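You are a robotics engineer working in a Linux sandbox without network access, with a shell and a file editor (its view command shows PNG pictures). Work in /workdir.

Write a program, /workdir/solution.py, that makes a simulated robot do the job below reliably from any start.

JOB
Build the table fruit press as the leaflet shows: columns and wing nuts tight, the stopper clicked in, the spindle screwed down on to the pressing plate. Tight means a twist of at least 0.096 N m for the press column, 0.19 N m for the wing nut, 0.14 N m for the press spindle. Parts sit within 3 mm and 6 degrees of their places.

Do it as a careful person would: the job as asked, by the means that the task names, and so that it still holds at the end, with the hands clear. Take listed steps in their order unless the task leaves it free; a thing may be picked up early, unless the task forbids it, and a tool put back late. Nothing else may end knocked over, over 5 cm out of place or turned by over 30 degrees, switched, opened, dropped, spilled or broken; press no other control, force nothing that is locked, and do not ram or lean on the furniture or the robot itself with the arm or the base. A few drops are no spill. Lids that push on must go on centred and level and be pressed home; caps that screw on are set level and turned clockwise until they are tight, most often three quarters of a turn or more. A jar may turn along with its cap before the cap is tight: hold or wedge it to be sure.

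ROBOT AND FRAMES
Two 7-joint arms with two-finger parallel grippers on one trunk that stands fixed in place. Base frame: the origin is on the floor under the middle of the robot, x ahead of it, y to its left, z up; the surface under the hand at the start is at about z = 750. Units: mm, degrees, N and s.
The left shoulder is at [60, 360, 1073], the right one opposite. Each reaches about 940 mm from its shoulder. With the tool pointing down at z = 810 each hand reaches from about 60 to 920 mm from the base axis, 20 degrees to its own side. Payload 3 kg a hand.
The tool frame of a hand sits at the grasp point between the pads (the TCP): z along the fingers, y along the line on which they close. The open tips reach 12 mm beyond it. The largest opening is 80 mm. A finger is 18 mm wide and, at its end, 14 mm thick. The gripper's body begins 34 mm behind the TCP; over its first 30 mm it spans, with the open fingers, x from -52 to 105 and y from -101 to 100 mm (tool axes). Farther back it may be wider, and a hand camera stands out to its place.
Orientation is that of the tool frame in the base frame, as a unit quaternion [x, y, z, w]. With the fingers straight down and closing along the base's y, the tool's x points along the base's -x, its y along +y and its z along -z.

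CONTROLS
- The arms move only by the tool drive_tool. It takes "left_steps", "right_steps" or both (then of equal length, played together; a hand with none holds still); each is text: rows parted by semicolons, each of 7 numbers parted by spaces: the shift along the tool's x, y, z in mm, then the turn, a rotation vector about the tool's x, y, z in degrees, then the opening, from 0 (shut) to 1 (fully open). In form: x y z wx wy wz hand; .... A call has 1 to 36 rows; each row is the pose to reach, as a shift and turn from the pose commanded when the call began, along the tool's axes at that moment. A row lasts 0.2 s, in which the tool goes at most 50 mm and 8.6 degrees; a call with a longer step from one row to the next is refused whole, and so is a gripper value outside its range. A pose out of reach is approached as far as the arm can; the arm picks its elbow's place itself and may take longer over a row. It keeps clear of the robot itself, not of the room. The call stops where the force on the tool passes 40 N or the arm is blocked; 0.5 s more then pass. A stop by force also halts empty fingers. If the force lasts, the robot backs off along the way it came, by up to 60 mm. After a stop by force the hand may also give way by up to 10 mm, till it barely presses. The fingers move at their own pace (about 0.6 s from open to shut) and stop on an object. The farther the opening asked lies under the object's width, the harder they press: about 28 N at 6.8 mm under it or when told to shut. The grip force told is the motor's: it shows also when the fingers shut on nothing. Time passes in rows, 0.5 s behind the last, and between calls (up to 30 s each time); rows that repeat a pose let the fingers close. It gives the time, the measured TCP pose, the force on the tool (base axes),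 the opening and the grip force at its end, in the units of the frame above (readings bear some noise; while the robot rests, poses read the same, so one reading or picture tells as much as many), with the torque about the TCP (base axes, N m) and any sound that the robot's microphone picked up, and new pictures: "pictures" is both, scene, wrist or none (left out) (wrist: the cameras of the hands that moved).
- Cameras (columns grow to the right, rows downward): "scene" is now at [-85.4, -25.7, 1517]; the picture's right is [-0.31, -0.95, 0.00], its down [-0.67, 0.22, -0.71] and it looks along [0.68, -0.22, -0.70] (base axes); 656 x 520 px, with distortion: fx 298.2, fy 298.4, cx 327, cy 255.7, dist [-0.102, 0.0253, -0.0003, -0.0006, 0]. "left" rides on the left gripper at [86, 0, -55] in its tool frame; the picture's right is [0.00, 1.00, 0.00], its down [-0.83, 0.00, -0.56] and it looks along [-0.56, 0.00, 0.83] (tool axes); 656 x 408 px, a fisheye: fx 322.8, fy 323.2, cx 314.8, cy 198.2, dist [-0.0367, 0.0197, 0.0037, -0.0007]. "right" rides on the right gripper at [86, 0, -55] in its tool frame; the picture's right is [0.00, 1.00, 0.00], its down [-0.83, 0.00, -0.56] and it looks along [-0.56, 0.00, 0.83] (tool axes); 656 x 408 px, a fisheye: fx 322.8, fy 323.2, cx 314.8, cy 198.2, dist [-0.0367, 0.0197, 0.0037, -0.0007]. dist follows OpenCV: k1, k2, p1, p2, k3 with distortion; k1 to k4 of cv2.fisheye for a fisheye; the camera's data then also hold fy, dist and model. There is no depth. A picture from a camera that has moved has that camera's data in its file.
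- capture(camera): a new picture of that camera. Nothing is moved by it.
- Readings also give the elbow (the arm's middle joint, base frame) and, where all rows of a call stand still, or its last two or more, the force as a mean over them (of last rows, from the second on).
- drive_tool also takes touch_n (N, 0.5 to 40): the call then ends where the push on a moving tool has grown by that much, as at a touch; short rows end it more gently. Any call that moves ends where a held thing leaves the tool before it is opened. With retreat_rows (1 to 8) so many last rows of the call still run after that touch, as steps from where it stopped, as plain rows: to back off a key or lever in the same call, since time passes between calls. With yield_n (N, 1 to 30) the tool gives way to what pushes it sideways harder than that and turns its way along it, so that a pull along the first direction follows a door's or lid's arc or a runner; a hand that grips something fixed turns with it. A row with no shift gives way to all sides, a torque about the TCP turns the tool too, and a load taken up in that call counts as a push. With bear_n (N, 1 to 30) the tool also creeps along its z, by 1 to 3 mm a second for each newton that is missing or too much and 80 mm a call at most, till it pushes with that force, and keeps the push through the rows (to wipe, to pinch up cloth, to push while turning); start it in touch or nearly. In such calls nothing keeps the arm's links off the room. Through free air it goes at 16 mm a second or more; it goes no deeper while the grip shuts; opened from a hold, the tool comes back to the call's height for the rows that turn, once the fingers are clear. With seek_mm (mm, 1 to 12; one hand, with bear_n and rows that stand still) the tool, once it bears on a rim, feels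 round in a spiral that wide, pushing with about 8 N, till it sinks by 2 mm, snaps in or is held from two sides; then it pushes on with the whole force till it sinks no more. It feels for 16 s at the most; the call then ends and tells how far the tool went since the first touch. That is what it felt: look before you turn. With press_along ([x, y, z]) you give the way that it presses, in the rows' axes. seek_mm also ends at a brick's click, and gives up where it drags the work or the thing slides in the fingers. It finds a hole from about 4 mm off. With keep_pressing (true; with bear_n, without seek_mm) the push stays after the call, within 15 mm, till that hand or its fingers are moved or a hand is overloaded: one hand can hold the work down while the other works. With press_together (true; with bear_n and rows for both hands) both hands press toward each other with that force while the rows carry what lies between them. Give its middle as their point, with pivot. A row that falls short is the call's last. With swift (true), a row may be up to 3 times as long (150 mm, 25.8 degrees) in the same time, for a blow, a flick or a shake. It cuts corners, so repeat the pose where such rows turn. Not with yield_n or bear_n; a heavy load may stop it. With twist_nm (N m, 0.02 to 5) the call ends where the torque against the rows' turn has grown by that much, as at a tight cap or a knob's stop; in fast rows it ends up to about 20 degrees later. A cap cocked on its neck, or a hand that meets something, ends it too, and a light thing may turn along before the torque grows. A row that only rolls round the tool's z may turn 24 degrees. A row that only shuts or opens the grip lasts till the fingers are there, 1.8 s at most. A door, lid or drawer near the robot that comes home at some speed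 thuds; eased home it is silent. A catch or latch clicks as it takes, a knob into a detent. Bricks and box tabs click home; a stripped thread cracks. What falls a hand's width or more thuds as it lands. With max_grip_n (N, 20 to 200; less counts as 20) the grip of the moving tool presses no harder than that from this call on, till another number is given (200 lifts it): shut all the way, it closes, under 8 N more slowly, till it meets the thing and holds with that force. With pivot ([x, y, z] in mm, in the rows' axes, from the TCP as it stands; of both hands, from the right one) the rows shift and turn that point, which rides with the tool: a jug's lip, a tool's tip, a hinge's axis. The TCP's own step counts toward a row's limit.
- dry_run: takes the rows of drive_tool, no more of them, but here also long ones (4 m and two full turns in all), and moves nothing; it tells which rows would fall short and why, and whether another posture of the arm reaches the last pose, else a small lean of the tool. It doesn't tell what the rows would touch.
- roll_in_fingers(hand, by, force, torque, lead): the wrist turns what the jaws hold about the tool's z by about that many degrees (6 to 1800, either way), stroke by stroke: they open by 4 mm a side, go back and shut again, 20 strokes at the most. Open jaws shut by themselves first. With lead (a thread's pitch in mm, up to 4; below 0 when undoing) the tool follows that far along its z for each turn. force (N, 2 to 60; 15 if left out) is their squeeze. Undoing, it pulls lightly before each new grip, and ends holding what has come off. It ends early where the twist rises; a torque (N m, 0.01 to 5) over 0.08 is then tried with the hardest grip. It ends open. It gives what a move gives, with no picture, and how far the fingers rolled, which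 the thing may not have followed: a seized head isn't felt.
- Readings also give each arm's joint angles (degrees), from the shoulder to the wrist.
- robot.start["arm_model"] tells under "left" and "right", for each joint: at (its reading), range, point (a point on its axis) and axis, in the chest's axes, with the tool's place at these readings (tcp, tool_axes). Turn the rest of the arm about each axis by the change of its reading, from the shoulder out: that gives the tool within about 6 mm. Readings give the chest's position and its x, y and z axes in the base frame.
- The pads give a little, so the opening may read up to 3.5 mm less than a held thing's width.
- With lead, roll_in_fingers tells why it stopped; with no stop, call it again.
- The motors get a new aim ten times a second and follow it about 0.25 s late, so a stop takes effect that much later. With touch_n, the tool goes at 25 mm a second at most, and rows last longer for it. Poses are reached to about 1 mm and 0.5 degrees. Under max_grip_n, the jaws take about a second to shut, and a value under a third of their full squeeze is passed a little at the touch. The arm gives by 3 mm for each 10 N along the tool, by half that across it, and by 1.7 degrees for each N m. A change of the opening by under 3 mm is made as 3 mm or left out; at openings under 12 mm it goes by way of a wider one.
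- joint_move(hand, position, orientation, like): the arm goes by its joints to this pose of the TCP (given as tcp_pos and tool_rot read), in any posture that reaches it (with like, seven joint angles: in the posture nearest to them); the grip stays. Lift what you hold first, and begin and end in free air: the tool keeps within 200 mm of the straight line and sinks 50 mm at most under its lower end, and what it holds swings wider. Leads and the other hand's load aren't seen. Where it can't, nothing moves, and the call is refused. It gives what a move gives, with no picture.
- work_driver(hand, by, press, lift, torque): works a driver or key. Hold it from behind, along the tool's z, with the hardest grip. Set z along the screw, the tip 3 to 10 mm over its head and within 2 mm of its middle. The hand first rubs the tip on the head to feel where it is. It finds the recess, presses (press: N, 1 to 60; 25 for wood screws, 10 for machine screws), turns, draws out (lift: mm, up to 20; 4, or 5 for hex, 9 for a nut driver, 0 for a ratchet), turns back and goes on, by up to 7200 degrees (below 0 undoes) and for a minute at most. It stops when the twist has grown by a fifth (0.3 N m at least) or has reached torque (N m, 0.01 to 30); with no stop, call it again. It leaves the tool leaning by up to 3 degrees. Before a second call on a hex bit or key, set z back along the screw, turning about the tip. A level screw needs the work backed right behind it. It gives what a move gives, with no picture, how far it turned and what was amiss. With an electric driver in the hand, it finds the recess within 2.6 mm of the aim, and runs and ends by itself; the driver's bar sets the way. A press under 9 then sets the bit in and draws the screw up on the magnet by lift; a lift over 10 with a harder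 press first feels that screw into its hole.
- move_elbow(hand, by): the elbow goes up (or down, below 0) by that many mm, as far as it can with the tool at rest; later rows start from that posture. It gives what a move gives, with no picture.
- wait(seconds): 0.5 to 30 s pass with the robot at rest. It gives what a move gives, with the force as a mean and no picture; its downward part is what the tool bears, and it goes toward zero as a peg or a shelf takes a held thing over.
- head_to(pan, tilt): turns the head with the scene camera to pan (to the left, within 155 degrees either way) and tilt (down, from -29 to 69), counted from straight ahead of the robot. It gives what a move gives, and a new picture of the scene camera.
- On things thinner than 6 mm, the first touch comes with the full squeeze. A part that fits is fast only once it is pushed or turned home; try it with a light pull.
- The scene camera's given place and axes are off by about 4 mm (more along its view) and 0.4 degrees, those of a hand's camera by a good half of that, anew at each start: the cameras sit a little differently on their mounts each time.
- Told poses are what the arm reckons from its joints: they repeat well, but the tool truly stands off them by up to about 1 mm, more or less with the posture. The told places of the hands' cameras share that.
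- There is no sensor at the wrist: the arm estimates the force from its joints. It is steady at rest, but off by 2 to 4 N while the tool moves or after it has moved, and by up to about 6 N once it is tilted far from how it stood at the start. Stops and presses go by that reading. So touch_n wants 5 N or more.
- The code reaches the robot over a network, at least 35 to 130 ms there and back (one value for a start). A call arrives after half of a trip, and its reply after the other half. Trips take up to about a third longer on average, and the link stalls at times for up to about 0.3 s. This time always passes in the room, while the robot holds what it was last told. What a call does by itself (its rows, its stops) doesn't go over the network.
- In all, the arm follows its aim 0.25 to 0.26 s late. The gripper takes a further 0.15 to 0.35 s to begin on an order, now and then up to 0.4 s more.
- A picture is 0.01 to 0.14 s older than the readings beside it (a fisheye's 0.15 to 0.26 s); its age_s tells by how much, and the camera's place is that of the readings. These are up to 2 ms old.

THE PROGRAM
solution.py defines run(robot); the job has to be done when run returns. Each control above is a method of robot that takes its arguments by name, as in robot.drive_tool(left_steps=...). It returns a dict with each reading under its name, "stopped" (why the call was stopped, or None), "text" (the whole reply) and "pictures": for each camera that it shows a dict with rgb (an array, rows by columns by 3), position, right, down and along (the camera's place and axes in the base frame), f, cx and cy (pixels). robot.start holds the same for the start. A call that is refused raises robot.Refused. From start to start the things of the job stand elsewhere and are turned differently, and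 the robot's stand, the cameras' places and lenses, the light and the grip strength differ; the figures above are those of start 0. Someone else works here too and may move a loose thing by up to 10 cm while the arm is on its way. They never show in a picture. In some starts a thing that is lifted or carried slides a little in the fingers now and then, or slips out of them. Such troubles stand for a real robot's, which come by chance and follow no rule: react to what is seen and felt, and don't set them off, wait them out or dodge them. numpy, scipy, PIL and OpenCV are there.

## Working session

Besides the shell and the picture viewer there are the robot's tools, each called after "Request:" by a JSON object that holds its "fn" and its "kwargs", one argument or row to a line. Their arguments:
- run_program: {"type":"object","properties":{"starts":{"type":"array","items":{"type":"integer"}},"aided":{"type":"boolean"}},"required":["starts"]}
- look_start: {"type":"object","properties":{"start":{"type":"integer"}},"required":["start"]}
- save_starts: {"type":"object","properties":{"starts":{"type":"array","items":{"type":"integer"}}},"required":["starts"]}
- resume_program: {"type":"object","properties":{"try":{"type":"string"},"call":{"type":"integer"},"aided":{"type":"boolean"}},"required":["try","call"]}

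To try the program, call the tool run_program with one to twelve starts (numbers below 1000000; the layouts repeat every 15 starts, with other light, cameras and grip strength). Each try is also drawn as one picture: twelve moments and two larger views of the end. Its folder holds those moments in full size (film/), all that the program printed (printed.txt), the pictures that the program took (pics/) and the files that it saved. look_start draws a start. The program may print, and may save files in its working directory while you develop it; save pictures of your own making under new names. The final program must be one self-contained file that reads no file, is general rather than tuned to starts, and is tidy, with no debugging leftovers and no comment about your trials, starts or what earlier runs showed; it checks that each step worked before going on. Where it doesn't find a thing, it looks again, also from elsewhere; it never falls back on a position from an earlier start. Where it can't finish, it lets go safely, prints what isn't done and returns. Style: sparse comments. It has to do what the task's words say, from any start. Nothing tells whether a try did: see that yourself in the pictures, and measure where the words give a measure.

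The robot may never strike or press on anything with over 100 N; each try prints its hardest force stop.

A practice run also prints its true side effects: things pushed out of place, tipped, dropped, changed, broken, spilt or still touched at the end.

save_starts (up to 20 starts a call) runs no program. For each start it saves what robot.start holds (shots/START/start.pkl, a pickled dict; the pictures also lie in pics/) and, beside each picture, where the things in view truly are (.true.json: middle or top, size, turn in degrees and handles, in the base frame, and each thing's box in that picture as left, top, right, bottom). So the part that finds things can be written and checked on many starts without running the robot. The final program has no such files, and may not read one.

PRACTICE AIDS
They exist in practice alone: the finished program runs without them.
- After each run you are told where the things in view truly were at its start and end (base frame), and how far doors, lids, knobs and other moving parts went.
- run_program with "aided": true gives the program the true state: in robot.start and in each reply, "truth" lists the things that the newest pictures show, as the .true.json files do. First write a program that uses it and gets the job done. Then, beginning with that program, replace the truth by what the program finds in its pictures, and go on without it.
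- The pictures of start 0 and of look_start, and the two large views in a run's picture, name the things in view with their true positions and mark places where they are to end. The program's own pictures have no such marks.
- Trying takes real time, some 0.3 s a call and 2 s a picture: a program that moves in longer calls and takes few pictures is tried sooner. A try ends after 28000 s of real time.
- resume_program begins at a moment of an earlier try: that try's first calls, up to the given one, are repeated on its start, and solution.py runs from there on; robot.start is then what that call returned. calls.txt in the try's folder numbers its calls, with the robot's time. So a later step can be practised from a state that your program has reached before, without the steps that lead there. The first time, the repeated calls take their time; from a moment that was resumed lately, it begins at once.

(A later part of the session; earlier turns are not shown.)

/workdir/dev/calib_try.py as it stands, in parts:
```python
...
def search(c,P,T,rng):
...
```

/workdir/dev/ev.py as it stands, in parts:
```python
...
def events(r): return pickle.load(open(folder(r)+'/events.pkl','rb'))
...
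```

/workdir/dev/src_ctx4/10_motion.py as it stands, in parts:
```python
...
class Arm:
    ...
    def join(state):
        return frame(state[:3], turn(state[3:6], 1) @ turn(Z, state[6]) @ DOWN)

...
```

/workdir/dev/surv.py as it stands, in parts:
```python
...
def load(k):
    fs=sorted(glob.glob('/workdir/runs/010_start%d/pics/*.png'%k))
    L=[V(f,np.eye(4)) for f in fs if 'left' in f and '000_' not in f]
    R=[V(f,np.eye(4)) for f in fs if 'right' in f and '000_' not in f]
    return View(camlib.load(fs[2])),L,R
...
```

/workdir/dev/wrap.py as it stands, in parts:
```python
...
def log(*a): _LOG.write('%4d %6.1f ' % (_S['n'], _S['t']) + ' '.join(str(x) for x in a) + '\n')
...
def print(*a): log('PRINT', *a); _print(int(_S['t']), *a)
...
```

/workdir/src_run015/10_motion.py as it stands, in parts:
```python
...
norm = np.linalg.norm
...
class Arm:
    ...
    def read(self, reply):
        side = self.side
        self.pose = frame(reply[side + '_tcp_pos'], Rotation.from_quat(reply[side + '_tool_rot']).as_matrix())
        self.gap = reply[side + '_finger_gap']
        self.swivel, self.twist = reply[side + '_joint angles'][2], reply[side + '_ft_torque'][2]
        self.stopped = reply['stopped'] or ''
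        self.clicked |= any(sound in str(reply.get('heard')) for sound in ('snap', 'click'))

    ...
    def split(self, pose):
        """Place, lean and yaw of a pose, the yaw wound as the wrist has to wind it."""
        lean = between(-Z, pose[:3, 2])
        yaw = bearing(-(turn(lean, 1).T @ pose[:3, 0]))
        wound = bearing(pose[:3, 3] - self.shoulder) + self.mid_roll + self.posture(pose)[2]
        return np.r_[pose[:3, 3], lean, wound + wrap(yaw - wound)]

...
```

```bash
cd /workdir; python3 - <<'E'
import re
for s in (165,31,18,34,35,21,37,24,40,41,42,43):
    L=open(f'runs/015_start{s}/log.txt').read().split('\n')
    out=[];on=False
    for l in L:
        if 'mount column' in l: break
        if 'LEG' in l and 'seat' in l: on=True; out.append(re.sub(r'\s+',' ',l)[:150])
        if on and ('enter/feel' in l or '< enter' in l or 'inspect' in l or 'click_in' in l or 'see_load' in l and 'fit' not in l):
            l=re.sub(r'\s+',' ',l).replace('stopped in row','S').replace('[ ','[')
            l=re.sub(r'\((left|right) hand\).*?(snap|$)',r'\2',l); l=re.sub(r' q \[.*?\]','',l); l=re.sub(r' T-?[\d.]+','',l)
            out.append('   '+' '.join(l.split()[2:])[:130])
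    print('==',s); print('\n'.join(out[:13]))
E
```

```text
== 165
 130 172.2 LEG right c4.4 [ 497. -707.6 766.4] L41 Y32 -> seat[ 566.7 -211. 813.4] L45 Y0 grip[ 0. 8.1 34. ] w17.5 short6
   EV19 see_load STOPPER 0.09 [558.1 -211. 810.3] t0.0 y-90 d[0. 0. 0.] r[0. 0. 0.] | est-true [-0.9 -0. 0.5] tilt 1
   EV21 see_load STOPPER 0.09 [558.3 -210.3 794.7] t0.0 y-90 d[0. 0. 0.] r[0. 0. 0.] | est-true [-0.7 -0.3 -0.1] tilt 1
   .r enter/feel n4 [566.2 -210.4 818.7] L46 Y-0 g16.5 F [-3. -1. 1.] S 4
   .r enter/feel n4 [568.5 -211. 820.6] L46 Y-0 g16.5 F [-3. -0. -0.] S 4
   .r enter/feel n4 [565.4 -210. 813.6] L45 Y-0 g16.5 F [-3. -0. 3.] S 4 snap
   < enter True left 0.2
   EV23 inspect STOPPER 0.19 [559. -211.1 776.2] t5.2 y-90 d[-0.1 -0.1 -3.2] r[0.4 -5.2 0.1] | est-true [-1.8 -1.2 -3.7] tilt 0
   EV24 inspect STOPPER 0.29 [558.7 -211. 778.4] t0.7 y-90 d[-0.3 0. -0.9] r[0. -0.7 -0.1] | est-true [-0.5 -1. -1.4] tilt 0
== 31
 84 115.9 LEG right c5.4 [ 786.7 -390.4 777.8] L26 Y90 -> seat[553. -56.4 817.8] L60 Y150 grip[-0. 6.6 37.8] w17.5 short4
   EV17 see_load STOPPER 0.09 [559.2 -59.6 811.6] t0.2 y60 d[0. 0. 0.] r[0. 0. 0.] | est-true [1.2 -0.7 -0.2] tilt 1
   EV19 see_load STOPPER 0.09 [560.3 -58.8 796.2] t0.2 y60 d[0. 0. 0.] r[0. 0. 0.] | est-true [1.3 -0.9 0.4] tilt 1
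   .r enter/feel n4 [555.1 -55.4 824. ] L60 Y150 g16.5 F [-1. -0. 0.] S 4
   .r enter/feel n4 [553.7 -55.7 823.9] L60 Y149 g16.5 F [-0. 1. -0.] S 4
   .r enter/feel n4 [555.3 -58. 817.8] L60 Y150 g16.5 F [1. -0. -15.] S 4 snap
   < enter True left -0.1
   EV21 inspect STOPPER 0.31 [560. -59.1 781.1] t1.3 y60 d[-0.2 -0.3 1. ] r[0.6 -1.2 0.3] | est-true [0.6 0.7 1.3] tilt 0
== 18
 84 121.6 LEG right c4.4 [ 494.2 -623.4 767.2] L41 Y31 -> seat[ 567.1 -160.4 814.2] L45 Y-3 grip[-3.7 7.2 34. ] w17.5 short6
   EV17 see_load STOPPER 0.09 [559.3 -160. 810.5] t0.2 y-120 d[0. 0. 0.] r[0. 0. 0.] | est-true [0.3 0.1 0.7] tilt 2
   .r enter/feel n4 [565.9 -160.4 813.9] L45 Y-3 g16.3 F [-2. -2. -1.] S 4 snap
   < enter True left 0.0
   EV19 inspect STOPPER 0.26 [559.5 -160. 773.3] t3.8 y-120 d[0.1 0. -6.9] r[0.7 -3.8 -0.1] | est-true [-0.8 -0.3 -6.6] tilt 0
   EV20 inspect STOPPER 0.26 [559.3 -160.1 779.6] t0.2 y-120 d[-0.1 -0. -0.6] r[0. -0.1 -0.1] | est-true [0.2 -0.1 -0.2] tilt 0
== 34
 82 127.9 LEG left c5.1 [508. 264.3 765.7] L41 Y90 -> seat[ 553.4 -206.8 818.6] L45 Y-21 grip[ 0.6 6.1 38.4] w17.5 short4
   EV17 see_load STOPPER 0.09 [558.9 -209.1 811.3] t0.2 y75 d[0. 0. 0.] r[0. 0. 0.] | est-true [-0. -0. 0.5] tilt 1
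   EV19 see_load STOPPER 0.09 [560.6 -209.6 796.3] t0.2 y74 d[0. 0. 0.] r[0. 0. 0.] | est-true [-0.4 0.4 -0.5] tilt 1
   .l enter/feel n4 [556.5 -206.6 824.2] L46 Y-22 g16.4 F [-3. 6. 18.]
   .l enter/feel n4 [553.8 -205.2 817.2] L46 Y-23 g16.7 F [-2. 5. 27.]
   < enter True left -1.1
   EV21 inspect STOPPER 0.11 [562.4 -208.2 780.2] t0.0 y74 d[0. 0. 0.] r[-0. -0. -0.] | est-true [7.4 -0.2 -3.6] tilt 25
   EV22 inspect STOPPER 0.11 [562.4 -208.2 780.2] t0.0 y74 d[0. 0. 0.] r[-0. -0. -0.] | est-true [7.4 -0.2 -3.6] tilt 25
== 35
 61 82.4 LEG right c6.0 [ 735.6 -516.6 777.8] L26 Y-37 -> seat[ 653.5 -154.1 817.8] L60 Y135 grip[-0. 6.6 37.8] w17.5 short4
   EV14 see_load STOPPER 0.09 [658.2 -158.6 811.3] t0.2 y45 d[0. 0. 0.] r[0. 0. 0.] | est-true [0.2 -0.7 1.5] tilt 2
   EV16 see_load STOPPER 0.09 [658.3 -159.4 796.3] t0.2 y45 d[0. 0. 0.] r[0. 0. 0.] | est-true [0.3 -0.5 1.5] tilt 2
   .r enter/feel n4 [655.2 -155.8 818.6] L60 Y135 g16.6 F [1. -4. 16.] snap
   < enter True left 0.8
   EV18 inspect STOPPER 0.28 [658.4 -158.7 779.6] t1.0 y45 d[-0.2 0.1 -0.4] r[-0.9 -0.5 0. ] | est-true [-0.8 1.6 -0.2] tilt 0
== 21
 85 121.9 LEG right c5.3 [ 755.2 -581.5 765.7] L26 Y90 -> seat[ 566.5 -110.7 815.9] L60 Y-0 grip[ 0. 6.6 35.8] w17.5 short4
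   EV17 see_load STOPPER 0.09 [559.6 -110.7 811.4] t0.1 y-90 d[0. 0. 0.] r[0. 0. 0.] | est-true [-0.5 -0.7 1.6] tilt 1
   EV19 see_load STOPPER 0.09 [560.6 -111.1 795.8] t0.2 y-90 d[0. 0. 0.] r[0. 0. 0.] | est-true [-0.5 -1. 2. ] tilt 1
   .r enter/feel n4 [566. -110.5 822. ] L60 Y0 g16.5 F [-0. -2. -1.] S 4
   .r enter/feel n4 [567.2 -110.1 822.5] L60 Y-0 g16.5 F [0. -2. -2.] S 4
   .r enter/feel n4 [564.8 -110.1 816.1] L60 Y-0 g16.5 F [-4. -4. 16.] snap
   < enter True left 0.3
   EV21 inspect STOPPER 0.33 [560.3 -110.6 779.6] t1.1 y-90 d[-0. -0.1 -0.5] r[0.7 -0.8 0. ] | est-true [1. -0.9 -0.2] tilt 0
== 37
 84 116.0 LEG right c4.6 [ 496.5 -554.6 766.6] L41 Y31 -> seat[566.6 -59.4 813.6] L45 Y0 grip[ 0. 8.1 34. ] w17.5 short6
   EV17 see_load STOPPER 0.09 [557.9 -60.3 810.3] t0.2 y-90 d[0. 0. 0.] r[0. 0. 0.] | est-true [-1.2 -0.3 -0.5] tilt 1
   .r enter/feel n4 [566.3 -59.3 817.5] L45 Y-0 g16.6 F [0. -0. 1.] S 4
   .r enter/feel n3 [568.3 -58.6 819.1] L45 Y-0 g16.6 F [-0. -0. 1.] S 3
   .r enter/feel n4 [566.1 -59.7 812.5] L45 Y0 g16.6 F [-4. -5. 16.] snap
   < enter True left -0.8
   EV19 inspect STOPPER 0.17 [558.9 -58.9 779.6] t0.6 y-90 d[0. -0.1 -0. ] r[0.6 -0. 0. ] | est-true [-0.1 0.9 -0.2] tilt 0
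== 24
 61 82.7 LEG right c6.5 [ 522.5 -462.7 777.5] L26 Y141 -> seat[ 565. -158.8 815.6] L60 Y0 grip[ 0. 6.6 35.8] w17.5 short4
   EV14 see_load STOPPER 0.09 [558. -158.5 811.6] t0.3 y-90 d[0. 0. 0.] r[0. 0. 0.] | est-true [-1.1 0.5 -0.2] tilt 1
   EV16 see_load STOPPER 0.09 [557.7 -159.5 795.3] t0.1 y-89 d[0. 0. 0.] r[0. 0. 0.] | est-true [-0.2 0.5 -0.5] tilt 1
   .r enter/feel n4 [565.2 -159.3 815.5] L60 Y1 g16.6 F [-6. 2. 19.]
   < enter True left -0.0
   EV18 inspect STOPPER 0.27 [558.6 -159.2 780.4] t0.3 y-90 d[-0.1 0.2 0.5] r[0.1 -0.3 0. ] | est-true [-0.5 0.7 -0.4] tilt 0
   > click_in stopper
   .r click_in/feel n7 [558.6 -159.2 831.5] L0 Y15 g0.0 F [0. 0. 2.] S 7
   .r click_in/bear n4 [559.1 -159.1 831.3] L0 Y15 g0.0 F [-2. -0. 13.]
   .r click_in/bear n4 [558.9 -159.1 830.3] L0 Y15 g0.0 F [-6. -1. 22.] snap
   .r click_in/back_off n4 [558.5 -159.4 857.1] L0 Y15 g0.0 F [0. 1. 0.]
   .r click_in/fingers n2 [559. -159.3 857.6] L0 Y15 g59.8 F [-1. 0. 0.]
   EV19 inspect STOPPER 0.38 [558.6 -159.3 779.6] t0.7 y-89 d[0. -0. -0.7] r[-0.7 0.1 0.1] | est-true [-0.4 1. -0.2] tilt 0
== 40
 63 84.1 LEG left c9.6 [ 462.4 -413.2 770.1] L36 Y-72 -> seat[552.2 -70. 818.2] L53 Y-123 grip[-2.4 11.1 38.5] w17.5 short9
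   EV14 see_load STOPPER 0.09 [558.2 -60.5 811.9] t0.1 y135 d[0. 0. 0.] r[0. 0. 0.] | est-true [0.2 0.5 0.1] tilt 2
   EV16 see_load STOPPER 0.09 [558.3 -60.8 795.9] t0.1 y135 d[0. 0. 0.] r[0. 0. 0.] | est-true [-0.7 1.2 -0.9] tilt 2
   .l enter/feel n4 [553. -72.1 824.2] L53 Y-123 g16.0 F [1. -1. 0.] S 4
   .l enter/feel n4 [551.5 -72.2 823.8] L53 Y-123 g16.0 F [1. -0. -1.] S 4
   .l enter/feel n4 [552.8 -69.9 816.6] L53 Y-123 g16.0 F [-4. 3. 10.] snap
   < enter True left -1.8
   EV18 inspect STOPPER 0.24 [558.9 -60.6 780.4] t0.7 y135 d[-0. 0.1 0.7] r[0.6 -0.2 -0.1] | est-true [-0.2 -0.8 0.6] tilt 0
== 41
 85 114.1 LEG right c4.4 [ 494.3 -605.8 767.2] L41 Y30 -> seat[ 566.5 -108.7 814.1] L45 Y6 grip[ 1.3 8. 34. ] w17.5 short6
   EV17 see_load STOPPER 0.09 [559.6 -109.6 810.1] t0.3 y-75 d[0. 0. 0.] r[0. 0. 0.] | est-true [-0.4 -0.5 0.3] tilt 1
   .r enter/feel n4 [565.7 -109.2 813.8] L45 Y6 g16.5 F [-5. -2. 17.]
   < enter True left 0.2
   EV19 inspect STOPPER 0.25 [558.8 -109.6 780.2] t0.9 y-75 d[-0.2 -0.1 0.2] r[0.5 -0.8 0. ] | est-true [-0.5 0.3 -0.6] tilt 0
   > click_in stopper
   .r click_in/feel n7 [559.4 -109.1 831.6] L0 Y15 g0.0 F [-2. 0. -2.] S 7
   .r click_in/bear n4 [560.5 -108.8 831.3] L0 Y15 g0.0 F [-6. -1. 15.]
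   .r click_in/bear n4 [560. -109. 830.1] L0 Y15 g0.0 F [-10. -1. 22.] snap
   .r click_in/back_off n4 [559.7 -109.6 854.4] L0 Y15 g0.0 F [-1. 2. -4.]
   .r click_in/fingers n2 [559.7 -109.6 854.3] L0 Y15 g60.5 F [-1. 2. -4.]
   EV20 inspect STOPPER 0.38 [558.8 -109.5 779.4] t0.2 y-75 d[0.1 0.1 -0.8] r[-0.5 0.6 -0.2] | est-true [-0.2 0.5 -0.4] tilt 0
== 42
 84 115.6 LEG right c4.9 [ 725.6 -420.7 777.5] L33 Y92 -> seat[566.4 -60. 816.1] L52 Y6 grip[ 2.6 5.8 36.1] w17.5 short4
   EV17 see_load STOPPER 0.09 [560. -61.2 811. ] t0.2 y-60 d[0. 0. 0.] r[0. 0. 0.] | est-true [0. -0.1 0.2] tilt 1
   EV19 see_load STOPPER 0.09 [560.2 -60.6 795.4] t0.1 y-60 d[0. 0. 0.] r[0. 0. 0.] | est-true [-0.8 -0.6 0.6] tilt 1
   .r enter/feel n4 [566.4 -59. 821. ] L53 Y6 g16.5 F [1. 0. -0.] S 4
   .r enter/feel n4 [567.2 -59.4 819.6] L53 Y6 g16.5 F [-2. 1. 0.] S 4
   .r enter/feel n3 [566.1 -59.7 815.2] L53 Y6 g16.5 F [-2. 1. 15.]
   < enter True left -0.2
   EV21 inspect STOPPER 0.41 [560.2 -60.4 784.3] t0.7 y-60 d[-0.1 -0.2 4.3] r[0.7 -0.3 -0.1] | est-true [1.1 -0.6 3.5] tilt 0
   > click_in stopper
   .r click_in/feel n7 [560.9 -59.1 832. ] L0 Y15 g0.0 F [1. 0. -1.] S 7
   .r click_in/bear n4 [561.2 -59.2 831.8] L1 Y15 g0.0 F [-1. -1. 14.]
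   .r click_in/bear n4 [561.9 -58.7 831.8] L1 Y15 g0.0 F [-4. -2. 22.]
   .r click_in/bear n4 [561.4 -59.2 830.7] L0 Y15 g0.0 F [-9. -6. 30.] snap
== 43
 59 76.5 LEG left c5.1 [506. 49.7 765. ] L50 Y-108 -> seat[606.7 -2.9 818.7] L37 Y-72 grip[ 1.2 5.7 38.7] w17.5 short4
   EV14 see_load STOPPER 0.09 [608.4 -9. 811.3] t0.1 y30 d[0. 0. 0.] r[0. 0. 0.] | est-true [-0.5 -1. 0.5] tilt 2
   EV16 see_load STOPPER 0.09 [608.4 -8.7 795.7] t0.2 y31 d[0. 0. 0.] r[0. 0. 0.] | est-true [0.4 -0.7 0.9] tilt 2
   .l enter/feel n4 [607.7 -4.2 825.9] L38 Y-72 g16.6 F [2. 2. 0.] S 4
   .l enter/feel n4 [607.5 -3.1 825.6] L38 Y-72 g16.6 F [2. 0. -1.] S 4
   .l enter/feel n4 [608.1 -5.3 824.9] L38 Y-72 g16.6 F [1. 2. -0.] S 4
   .l enter/feel n4 [608.8 -4. 824.7] L38 Y-72 g16.6 F [1. 0. -1.] S 4
   .l enter/feel n4 [606.5 -5.7 824.3] L38 Y-72 g16.6 F [4. -0. -1.] S 4
   .l enter/feel n4 [608. -2.3 823.2] L38 Y-72 g16.6 F [1. 2. -0.] S 4
   .l enter/feel n3 [606.5 -2.3 823.4] L38 Y-72 g16.8 F [1. 2. 2.] S 3
   .l enter/feel n3 [607.3 -7.6 822.7] L38 Y-72 g16.6 F [0. -2. 18.]
   .l enter/feel n3 [608.2 -5.9 817.7] L38 Y-72 g17.0 F [-2. -9. 29.]
   < enter True left -1.4
```

```bash
cd /workdir; cat dev/t31.py; python3 dev/t31.py "015*" column | cut -c1-260 | head -60
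```

```text
"""twist readings of every stroke: python3 t31.py GLOB kind"""
import re,sys,glob
for d in sorted(glob.glob('/workdir/runs/'+sys.argv[1])):
    on=False; out=[]; rec=[]
    for l in open(d+'/log.txt'):
        if '> screw ' in l:
            on=sys.argv[2] in l
            if on: out.append('\n%s:'%d[-3:]); y=None; tot=0; rec=[]
        m=re.search(r'screw/(\w+) n(\d+) .* Y(-?\d+) g([\d.]+) .* T(-?[\d.]+) q',l)
        if on and m:
            w,n,Y,g,T=m.groups(); Y=int(Y); T=float(T)
            if w=='stroke':
                if y is not None: tot+=y-Y
                rec.append((T,'torque' in l))
            if w=='fingers' and rec:
                out.append('%d[%s%s]'%(tot,'*' if rec[0][1] else '',' '.join('%d'%round(100*(t-T)) for t,_ in rec))); rec=[]
            y=Y
    print(' '.join(out[:60]))

165: 0[-5] 280[-2] 561[1] 842[8 -1] 969[*10 21] 986[24 12] 1121[17 15] 1138[8 9] 1401[26 17] 1418[6 8] 1499[*3 14] 1516[10 17] 
165: 0[1] 281[1] 562[-1] 842[-4 1] 1123[35 20] 1140[31 21]

t18: 0[-6] 281[-2] 562[-1] 843[10 -1] 1018[*-16 19] 1035[6 11] 1112[*23 16] 1129[24 13] 
t18: 0[11] 280[2] 561[1] 842[7 -18] 957[*-5 27] 974[17 8] 1015[*-20 15] 1032[11 7] 1122[24 18] 1139[22 34]

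t21: 0[-4] 280[9] 560[7] 840[-10 -11] 1120[24 1] 1400[6 6] 1680[-7 10] 1961[0 5] 2241[-6 15] 
t21: 36[*-10 14] 52[-15 26] 
t21: 0[-6] 281[-13] 562[2] 843[-2 -14] 983[*14 19] 1000[16 1] 1123[-9 16] 1140[13 5] 1403[-23 15] 1420[25 37]

t24: 0[-4] 280[-2] 560[8] 841[10 3] 1122[-19 6] 1402[-21 6] 1682[45 22] 1699[-4 6] 1962[30 5] 2243[32 5] 
t24: 281[6 6] 343[*6 15] 360[-14 15] 
t24: 0[6] 281[6] 561[5] 842[-3 0] 1122[-18 -4] 1403[22 13] 1420[-8 25]

t31: 0[0] 280[-4] 560[3] 840[1 0] 1120[18 12] 1400[27 10] 1617[*9 20] 1634[-1 6] 1680[21 19] 1697[18 4] 1960[10 12] 1977[5 4] 2240[22 12] 
t31: 280[16 17] 297[22 9] 560[19 9] 840[22 12] 1120[21 8] 
t31: 281[31 13] 299[13 7] 562[18 10] 842[15 13] 859[16 4] 1122[15 10] 
t31: 280[28 14] 297[12 4] 560[19 12] 840[25 12] 1026[*10 17] 1043[14 6] 1120[10 13] 1138[13 7] 1401[15 14] 
t31: 280[27 13] 297[20 2] 560[22 13] 577[17 5] 840[19 10] 1120[6 10] 1400[17 8] 
t31: 280[12 12] 560[10 11] 840[8 12] 857[6 -15] 1120[32 16] 
t31: 280[21 9] 494[*6 20] 511[-3 -3] 559[24 14] 576[14 2] 839[26 13] 856[16 8] 1119[25 13]


t35: 0[-6] 281[9] 562[-7] 842[-9 -1] 1074[*3 25] 1091[11 8] 1122[25 4] 1178[*2 24] 1195[-12 11] 1402[13 4] 1433[*5 13] 1449[-9 25] 
t35: 0[-2] 280[-2] 561[-2] 841[9 -4] 984[*16 17] 1001[4 3] 1120[7 1] 1296[*0 20] 1313[7 16]

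t37: 0[1] 280[-1] 560[0] 840[2 0] 1120[16 18] 1137[18 10] 1400[12 16] 1417[8 10] 1680[19 17] 1697[14 12] 1865[*-1 20] 1883[9 0] 1960[25 20] 1977[17 14] 
t37: 0[0] 281[-1] 562[0] 842[-12 -2] 1123[18 20] 1141[21 10] 1187[*-3 26] 1204[18 2] 1403[25 20] 1419[18 7] 1681[25 22] 1699[7 9] 1961[22 19] 1979[23 9] 2242[32 20] 
t37: 67[*6 22] 84[3 10] 281[28 18] 298[3 11] 561[17 20] 579[3 7] 842[21 17] 859[17 12] 1122[17 17] 1139[15 5] 1401[5 20] 
t37: 280[21 17] 297[19 8] 467[*-7 17] 483[10 13]

t40: 136[3] 416[0] 696[1] 977[11 3] 1257[13 10] 1382[*-1 20] 1399[12 13] 
t40: 0[0] 281[1] 562[-10] 843[13 -2] 1044[*3 21] 1061[14 5] 1123[14 15] 1140[17 24]

t41: 0[4] 281[-1] 561[0] 842[-1 11] 1123[15 12] 1141[4 5] 1404[36 12] 1684[35 11] 1863[*9 15] 1880[13 8] 1963[6 7] 2244[35 17] 
t41: 36[*-10 20] 52[7 29] 
t41: 0[-1] 280[28] 561[-16] 841[-2 -1] 1121[23 36]

t42: 0[-7] 280[3] 560[7] 840[5 5] 1083[*-11 22] 1100[12 2] 1380[29 16] 1397[-6 6] 1660[22 16] 1677[4 3] 1940[15 17] 1957[3 5] 2221[21 16] 
t42: 274[*-5 20] 292[19 7] 555[32 20] 572[21 6] 621[*-9 10] 835[24 17] 851[13 6] 897[*7 25] 913[-1 2] 1114[25 20] 1131[7 1] 1394[11 18] 
t42: 280[26 15] 297[8 10] 560[22 13] 577[5 5] 840[16 19] 857[16 8] 1120[25 17] 1137[14 8] 1304[*4 22] 1321[7 7] 1366[*-10 17] 
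t42: 7[25 21] 24[14 8] 287[22 18] 304[21 7] 351[*0 21] 368[12 3] 567[9 19] 584[25 8] 753[*6 14] 769[18 10] 846[13 17] 863[16 9] 912[*-3 17] 929[9 14] 
t42: 0[-3] 280[-4] 561[4] 842[-5 -3] 1042[*-1 24]
```

```bash
cd /workdir; python3 dev/t31.py "015*" nut | grep . | awk '{printf "%s ", $1; for(i=(NF>11?NF-9:2);i<=NF;i++) printf "%s ", $i; print ""}'; python3 dev/t31.py "015*" spindle | grep .
```

```text
165: 1083[-7] 1263[5] 1444[-5] 1624[-3] 1804[-17 -5] 1984[-5 -1] 2116[*-9 49] 
165: 1533[-7] 1714[4] 1895[9 -4] 2076[-7 7] 2242[*-2 26] 2248[*18 84] 
t18: 1448[-11] 1629[-16] 1810[-3 -2] 1991[16 2] 2117[*-18 31] 2127[*-10 59] 
t18: 1446[2] 1627[0] 1807[-2 -2] 1987[1 -1] 2093[*25 32] 2102[*18 48] 
t21: 1173[1] 1353[6] 1534[11] 1715[-1] 1895[-3 3] 2075[15 8] 2221[*31 43] 
t21: 1805[12 18] 1986[1 -10] 2135[*6 19] 2146[*31 29] 2153[*17 38] 
t35: 1085[5] 1265[0] 1446[-1] 1627[1] 1808[-4 4] 1989[15 8] 2096[*-5 49] 
t35: 1274[4] 1455[5] 1636[3] 1817[3] 1998[-3 2] 2178[33 11] 2215[*-5 39] 
t37: 1082[-2] 1264[1] 1444[-1] 1624[1] 1804[-1 7] 1984[7 3] 2099[*16 64] 
t37: 1276[1] 1457[0] 1637[-2] 1818[-1] 1999[-5 -1] 2180[-10 1] 2210[*3 58] 
t40: 1082[3] 1262[5] 1442[-2] 1622[-2] 1802[1 7] 1982[14 4] 2118[*18 58] 
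t40: 1086[-2] 1267[1] 1448[-3] 1629[-2] 1809[-2 -2] 1990[-5 1] 2121[*8 48] 
t41: 1084[-5] 1265[1] 1445[-3] 1625[-7] 1806[-18 5] 1987[3 0] 2134[*-11 60] 
t41: 1444[13] 1624[2] 1804[-4 -3] 1984[27 24] 2028[*-11 31] 2041[*15 64] 
t42: 1440[-4] 1620[-2] 1800[-9 2] 1980[-9 1] 2092[*7 34] 2099[*14 55] 
t42: 2167[13 14] 2217[*-3 33] 2225[*3 21] 2228[*6 25] 2233[*12 75] 
165: 90[6] 270[3] 451[2] 631[1] 811[8] 992[-2 -1] 1173[23 0] 1352[-10 8] 1469[*70 68]
t18: 86[1] 266[7] 446[15] 627[5] 808[3] 988[-12 -1] 
t18: 7[1 3] 187[-26 1] 286[*-27 7] 303[*-20 41]
t21: 0[-9] 181[-2] 361[-3] 541[0] 721[2] 901[4 4] 1081[0 19] 1261[2 6] 1374[*53 75]
t35: 0[-3] 180[-4] 360[0] 540[-6] 721[1] 901[12 -2] 1081[-12 2] 1261[0 -6] 1378[*48 46]
t40: 0[-4]
t41: 0[4] 181[4] 362[1] 543[3] 724[-17] 905[-5 5] 1086[-6 1] 1267[-10 5] 1378[*5 38]
```

```bash
cd /workdir; for s in 35 21 41; do echo == $s; sed -n '/> review/,$p' runs/015_start$s/log.txt | grep "inspect" | sed 's/  */ /g; s/\[ /[/g' | cut -d' ' -f4,6- | cut -c1-130; done
```

```text
== 35
EV133 STOPPER 0.26 [656.8 -158.8 778.7] t0.6 y45 d[-1.6 -0.1 -0.9] r[0.4 0.2 -0. ] | est-true [-1.3 0.4 -1.1] tilt 0
EV134 COLUMN 0.16 [727.4 -54.1 798.9] t0.5 y162 d[-1.7 -1.1 0.2] r[-0.5 0.1 0.3] | est-true [-1.6 0.5 0.4] tilt 0
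EV135 COLUMN 0.25 [727.9 -263.6 797. ] t0.4 y-0 d[-1.3 -0.5 -0.5] r[0.2 -0.2 0.1] | est-true [-0.7 0.2 -1.5] tilt 0
EV136 SLAT 0.07 [677.8 -158.9 785.6] t0.0 y1 d[-1.7 0.8 0. ] r[-0.4 -0.1 0. ] | est-true [-1.2 0.1 -0.2] tilt 0
EV137 SLAT 0.19 [687.3 -188.1 780.6] t0.4 y29 d[-1.9 0.8 -5.9] r[0.3 0.4 -7.7] | est-true [-1.7 0.6 -5.2] tilt 0
EV138 SLAT 0.11 [712. -111.6 785.9] t0.0 y107 d[-3.5 -0.2 0. ] r[-0.2 0.6 -0. ] | est-true [-2. 0.4 0.2] tilt 0
EV139 SLAT 0.04 [777.2 -158.7 787. ] t0.0 y-0 d[-2.4 -0.2 0. ] r[-0.3 0.5 -0. ] | est-true [-1.8 1.3 1.3] tilt 0
EV140 SLAT 0.04 [687.2 -129.7 786.5] t0.0 y-36 d[-1.4 -1.3 0. ] r[0. 0.2 -0. ] | est-true [-1.8 0.3 0.8] tilt 0
EV141 SLAT 0.14 [767.6 -129.5 786.8] t0.0 y38 d[-1.3 -0.9 0. ] r[0.2 -0.2 -0. ] | est-true [-2.4 0.5 1. ] tilt 0
EV142 SLAT 0.02 [742.9 -206.1 785.4] t0.0 y-71 d[-1.2 -0.6 0. ] r[-0. -0.3 -0. ] | est-true [-1.1 0.9 -0.3] tilt 0
EV143 SLAT 0.25 [712.3 -206.3 787.7] t0.9 y73 d[-0.9 -0.5 0.9] r[0.4 1. 1.7] | est-true [-1. 0.6 2. ] tilt 0
EV144 SLAT 0.13 [742.7 -111.5 785.8] t0.0 y-109 d[-1.9 -0.7 0. ] r[0. -0.6 0. ] | est-true [-2.3 0.5 0.1] tilt 0
EV145 SLAT 0.20 [767.9 -187.9 785.5] t0.4 y-36 d[-1.4 -0.5 -0.6] r[-0.5 0. 0.2] | est-true [-1. 1.4 -0.3] tilt 0
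EV146 HOOP 0.17 [728. -158.3 855.2] t0.5 y0 d[-0.7 1.1 -0.9] r[-0. -0.5 -0.2] | est-true [-1.1 0.6 0.7] tilt 0
EV147 PLATE 0.20 [727.7 -158.2 782.4] t0.2 y75 d[-0.9 -0.7 -0.4] r[0.6 -0.1 -0.3] | est-true [-1.1 0.7 -3.3] tilt 0
EV148 BAR 0.29 [727.5 -158.5 894.1] t1.6 y0 d[-0.8 -0.3 0. ] r[0.3 -1.3 -0.3] | est-true [-0.8 0.5 -1.9] tilt 0
EV149 NUT 0.20 [727.8 -53.9 911.8] t1.7 y-94 d[-1. -0.1 -0.9] r[-1.3 1.4 -0.5] 
EV150 NUT 0.26 [727.9 -263. 911.4] t0.2 y-47 d[-0.3 0. -0.8] r[-0.5 -0. -0.5] 
EV151 SPINDLE 0.34 [727.7 -158.4 884.6] t0.3 y60 d[0.1 0.5 0.2] r[0.7 -0.5 -0.1] 
== 21
EV125 STOPPER 0.14 [560.1 -113. 778.2] t0.3 y-90 d[-0.1 -2.4 -1.4] r[-1.1 0.7 0. ] | est-true [0.1 -1.9 -1.6] tilt 0
EV126 COLUMN 0.30 [632.8 -218.1 794.4] t0.4 y132 d[1.6 -2.2 -3. ] r[0.2 0.5 -0. ] | est-true [1.4 -1.9 -4.1] tilt 0
EV127 COLUMN 0.18 [631.1 -6.6 797.3] t0.4 y-161 d[0.2 0.1 -0.6] r[0.1 0.8 -0. ] | est-true [-0.1 -1. -1.2] tilt 0
EV128 SLAT 0.03 [581.5 -112.9 785.4] t0.0 y-1 d[1.2 -2.2 0. ] r[0.1 -0.1 -0. ] | est-true [0.5 -1.9 -0.4] tilt 0
EV129 SLAT 0.06 [682.5 -112. 785.7] t0.0 y-0 d[2. -0.8 0. ] r[0.2 0. 0. ] | est-true [1.5 -1. -0.1] tilt 0
EV130 SLAT 0.27 [590.9 -83.2 781.8] t0.9 y146 d[0.1 -2.4 -4. ] r[-1. -0. 2.6] | est-true [0.9 -0.5 -4. ] tilt 0
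EV131 SLAT 0.05 [591.3 -142.4 785.8] t0.0 y36 d[1.3 -2.1 0. ] r[-0.1 -0.1 0. ] | est-true [0.3 -1.4 0.1] tilt 0
EV132 SLAT 0.07 [647.2 -64.5 785.2] t0.0 y72 d[0.6 -1. 0. ] r[0. -0.2 0. ] | est-true [1.2 -1.5 -0.6] tilt 0
EV133 SLAT 0.27 [672.5 -82.5 787.7] t1.1 y38 d[0.6 -0.3 1.4] r[-1.1 0.6 0.1] | est-true [1.7 0.3 1.9] tilt 0
EV134 SLAT 0.16 [673.1 -141.7 785.9] t0.0 y-36 d[1.3 -0.6 0. ] r[-0. -0.3 -0. ] | est-true [2.1 -1.7 0.1] tilt 0
EV135 SLAT 0.05 [648. -160.2 786. ] t0.0 y-72 d[1. -0.9 0. ] r[-0.2 -0. 0. ] | est-true [2. -1.2 0.2] tilt 0
EV136 SLAT 0.16 [616.5 -160.4 786.5] t0.8 y69 d[1. -1.5 0. ] r[-0.4 -0.3 1.2] | est-true [1. -1.1 0.8] tilt 0
EV137 SLAT 0.11 [615.9 -64.8 786.9] t0.0 y-72 d[1.5 -2. 0. ] r[-0.1 0. 0. ] | est-true [0.9 -1.8 1.1] tilt 0
EV138 HOOP 0.17 [632.4 -112.1 855.1] t0.4 y180 d[1.1 -1.6 -0.2] r[-0.3 -0.4 -0.3] | est-true [0.3 -1.1 0.6] tilt 0
EV139 PLATE 0.15 [632. -112.5 785.8] t0.0 y59 d[0.5 -0.1 0. ] r[0.5 -0.5 0. ] | est-true [-0. -1.5 0. ] tilt 0
EV140 BAR 0.27 [632.4 -113. 893.7] t2.6 y0 d[0.6 -1.4 -0.2] r[0.3 1.9 -0.2] | est-true [0.8 -0.9 -2.3] tilt 0
EV141 NUT 0.22 [632.3 -217.5 910.6] t2.0 y-142 d[0.9 -0.4 -2.3] r[-1.7 -1. -0.8] 
EV142 NUT 0.14 [631.4 -6.9 910.3] t0.9 y-146 d[0.2 -0.1 -1.6] r[0.8 0.6 -0.3] 
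EV143 SPINDLE 0.32 [632. -112.7 884.1] t0.7 y75 d[-0.1 -0.3 -1.6] r[-0.4 0.5 -0.8] 
== 41
EV127 STOPPER 0.23 [557.2 -110.1 778.2] t0.5 y-75 d[-1.6 -0.6 -1.2] r[0.2 -0.4 0.1] | est-true [-1. -0.1 -1.6] tilt 0
EV128 COLUMN 0.16 [628. -215.8 797.1] t0.1 y130 d[-1.1 -1.1 -0.7] r[0.3 0.3 0.1] | est-true [-1.1 -0.8 -1.4] tilt 0
EV129 COLUMN 0.38 [629. -4.7 793. ] t0.4 y-63 d[-0.6 0.3 -4.5] r[-0.8 -0.2 0.1] | est-true [-0.1 0.7 -5.5] tilt 0
EV130 SLAT 0.05 [578.4 -110.2 785.6] t0.0 y0 d[-0.1 -0.3 0. ] r[0.3 -0.1 -0. ] | est-true [-0.6 -0.2 -0.1] tilt 0
EV131 SLAT 0.07 [587.8 -139.7 785.6] t0.0 y36 d[-1. -0.4 0. ] r[0. 0.4 0. ] | est-true [-1.2 -0.7 -0.1] tilt 0
EV132 SLAT 0.19 [678.6 -110.5 785.2] t0.8 y1 d[0.2 0.3 -0.5] r[-0.3 -0.4 0.6] | est-true [-0.5 0.1 -0.5] tilt 0
EV133 SLAT 0.15 [588. -80.8 785.4] t1.1 y144 d[-0.1 -0.6 -0.1] r[1.1 0.2 1.4] | est-true [-0.7 -0.6 -0.4] tilt 0
EV134 SLAT 0.12 [644.2 -62.7 785.5] t0.0 y72 d[-0.4 0.2 0. ] r[-0.2 -0.1 -0. ] | est-true [-0.8 0.3 -0.3] tilt 0
EV135 SLAT 0.13 [668.8 -140.1 785.1] t0.1 y-37 d[0.3 0.1 -0.9] r[-0.5 -0.3 -0.7] | est-true [-0.3 -0. -0.7] tilt 0
EV136 SLAT 0.13 [612.9 -158.1 785.7] t0.5 y-109 d[0.1 -0.6 0. ] r[-0.1 0.3 -1.1] | est-true [0.2 -0.3 -0. ] tilt 0
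EV137 SLAT 0.07 [613.2 -62.5 785.2] t0.0 y-73 d[0.1 -0. 0. ] r[-0.6 0.8 0. ] | est-true [-0.8 0.5 -0.5] tilt 0
EV138 SLAT 0.09 [669.2 -81. 785.7] t0.0 y-143 d[0.6 -0.3 0. ] r[-0.5 0.3 -0. ] | est-true [0.2 -0. -0. ] tilt 0
EV139 SLAT 0.08 [643.7 -158.3 785.6] t0.0 y-72 d[-0.9 -1.1 0. ] r[-0.1 -0.1 -0. ] | est-true [-0.3 -0.3 -0.1] tilt 0
EV140 HOOP 0.17 [629.2 -110.4 854.7] t0.1 y-179 d[0. 0.1 -0.3] r[0.9 -0.3 0.5] | est-true [-0.8 0.6 0.2] tilt 0
EV141 PLATE 0.12 [628.5 -110.4 785.3] t0.0 y-118 d[0.2 -0.7 0. ] r[0.7 -0.3 -0. ] | est-true [-0.5 -1.4 -0.4] tilt 0
EV142 BAR 0.29 [628.5 -110.3 894.5] t1.4 y-0 d[-0.2 -0.3 1.1] r[0. 1.2 -0.4] | est-true [-0.3 0.8 -1.5] tilt 0
EV143 NUT 0.27 [628.2 -215.3 911. ] t1.3 y-143 d[-0.3 -0.1 -1.6] r[-1.3 0.6 -0.1] 
EV144 NUT 0.19 [629. -4.9 911. ] t0.3 y-36 d[-0.2 -0.1 -0.6] r[-1. 0.2 -0. ] 
EV145 SPINDLE 0.34 [628.5 -110.5 884.3] t0.4 y74 d[0. -0.1 -0. ] r[-0.7 0.1 -0.8] 
```

```bash
cd /workdir; python3 - <<'E'
import re,glob,collections
R=collections.defaultdict(list)
for f in sorted(glob.glob('runs/015_*/log.txt')):
    kind=None; seq=[]
    for l in open(f):
        m=re.search(r'see_load (\w+) 0.0\d',l)
        if m and 'fit:' not in l: kind=m.group(1)
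        m=re.search(r'LEG .*-> (seat|stand|spot)',l)
        if m: goal=m.group(1)
        if '> enter' in l: seq=[]
        m=re.search(r'enter/(feel|bear) n\d+ \[\s*([-\d.]+)\s+([-\d.]+)\s+([-\d.]+)',l)
        if m: seq.append((m.group(1)[0],float(m.group(4))))
        m=re.search(r'< enter (\w+) left ([-\d.]+)',l)
        if m and seq:
            z0=seq[-1][1]-float(m.group(2))
            R[kind,goal].append(','.join('%s%.1f'%('s' if k=='b' else '',z-z0) for k,z in seq)+('' if m.group(1)=='True' else '!'))
for k,v in sorted(R.items()):
    if k[1]!='spot': print(k,len(v),' | '.join(v)[:1500])
E
python3 - <<'E'
import pickle,numpy as np,glob
for f in sorted(glob.glob('/workdir/runs/01[45]_*/events.pkl')):
    ev=pickle.load(open(f,'rb')); first={}
    for e in ev:
        if e['tag']=='take_stock' and e['p1'] is not None: first.setdefault(e['shape'],[]).append(e['p1'])
    seen=set()
    for e in ev:
        if e['tag']=='find' and e['p1'] is not None and e['shape'] in first and e['shape'] not in seen and e['score']>0.24:
            seen.add(e['shape']); d=min(np.linalg.norm((p-e['p1'])[:2,3]) for p in first[e['shape']])
            if d>8: print(f[14:26],e['shape'],e['n'],round(d))
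E
```

```text
('BAR', 'seat') 9 0.6 | 0.8 | 1.2 | 1.6,1.5 | 1.5,1.3 | 1.1 | 1.4 | 1.4 | 0.6
('COLUMN', 'seat') 19 -0.1 | 0.0 | -0.2 | -0.1 | 0.1 | 0.3 | -0.2 | -0.1 | -0.2 | -0.1 | -0.1 | -0.1 | -0.1 | -0.2 | 0.1 | 0.1 | -0.3 | 0.2 | -0.3
('HOOP', 'seat') 9 0.4 | 0.3 | 0.4 | 0.3 | 0.4 | 1.0 | 0.1 | 1.4 | 0.3
('NUT', 'seat') 18 -0.4 | 3.4,s-0.2 | 0.0 | 0.3 | -0.2 | -0.6 | 22.8! | -0.1 | -0.3 | 0.1 | -0.1 | -0.1 | -0.2 | 0.0 | -0.6 | 3.3,s-0.2 | 3.8,s-0.6 | 3.1,2.9
('PLATE', 'seat') 9 0.0 | -0.1 | -0.4 | 14.8,s2.7,2.6 | -0.6 | -0.2 | 0.0 | -0.2 | 0.6
('SLAT', 'seat') 90 0.3 | 0.2 | 0.2 | -0.1 | 0.1 | 0.0 | 0.0 | 0.1 | 0.1 | -0.1 | 0.2 | 0.2 | -0.3 | 0.4 | -0.1 | -0.1 | 0.5 | 0.1 | 0.5 | 0.1 | 0.0 | 0.1 | -0.1 | -0.1 | 0.2 | 3.5,3.4 | 0.0 | 0.0 | -0.2 | 0.0 | 0.3 | 0.1 | 0.0 | 0.1 | 0.0 | 15.6,-0.2 | -0.3 | 0.2 | -0.1 | 0.2 | 0.2 | 0.7 | 15.5,-0.3 | -0.1 | 0.3 | 11.8,8.3,0.2 | 16.0,0.0 | 15.6,0.2 | 0.3 | 0.0 | 0.0 | 0.0 | 0.1 | 0.0 | 0.1 | 0.1 | 0.3 | 0.0 | 0.4 | -0.1 | -0.3 | -0.3 | -0.1 | 0.2 | -0.2 | 1.1 | 0.2 | 17.1,1.3 | -0.2 | 0.0 | 0.0 | -0.1 | -0.1 | 0.0 | 0.3 | -0.2 | 0.0 | -0.1 | 0.4 | -0.3 | 15.7,15.7,-0.1 | 2.7,2.7 | 0.1 | 0.2 | 0.3 | 2.6,2.6 | -0.1 | 0.1 | 0.3 | 0.2
('SLAT', 'stand') 1 -0.3
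('SPINDLE', 'seat') 7 -1.2 | 0.8 | 1.1 | 0.8 | 1.8,1.8 | -0.8 | 14.7,14.7!
('SPINDLE', 'stand') 7 24.3,s2.6,2.6 | 2.4,2.4 | 22.0,s0.6 | 10.8,1.9 | 3.5,3.5 | 3.1,3.1 | 3.3,3.3
('STOPPER', 'seat') 12 5.3,7.2,0.2 | 0.0 | 6.2,6.7,0.3 | 0.0 | 6.1,6.0,-0.1 | 5.9,-1.1 | 0.8 | 4.2,5.8,-0.8 | 5.8,5.4,-1.8 | 0.2 | 5.6,4.2,-0.2 | 6.8,6.5,5.8,5.6,5.2,4.1,4.3,3.6,-1.4
014_start16/ SPINDLE 162 9
```

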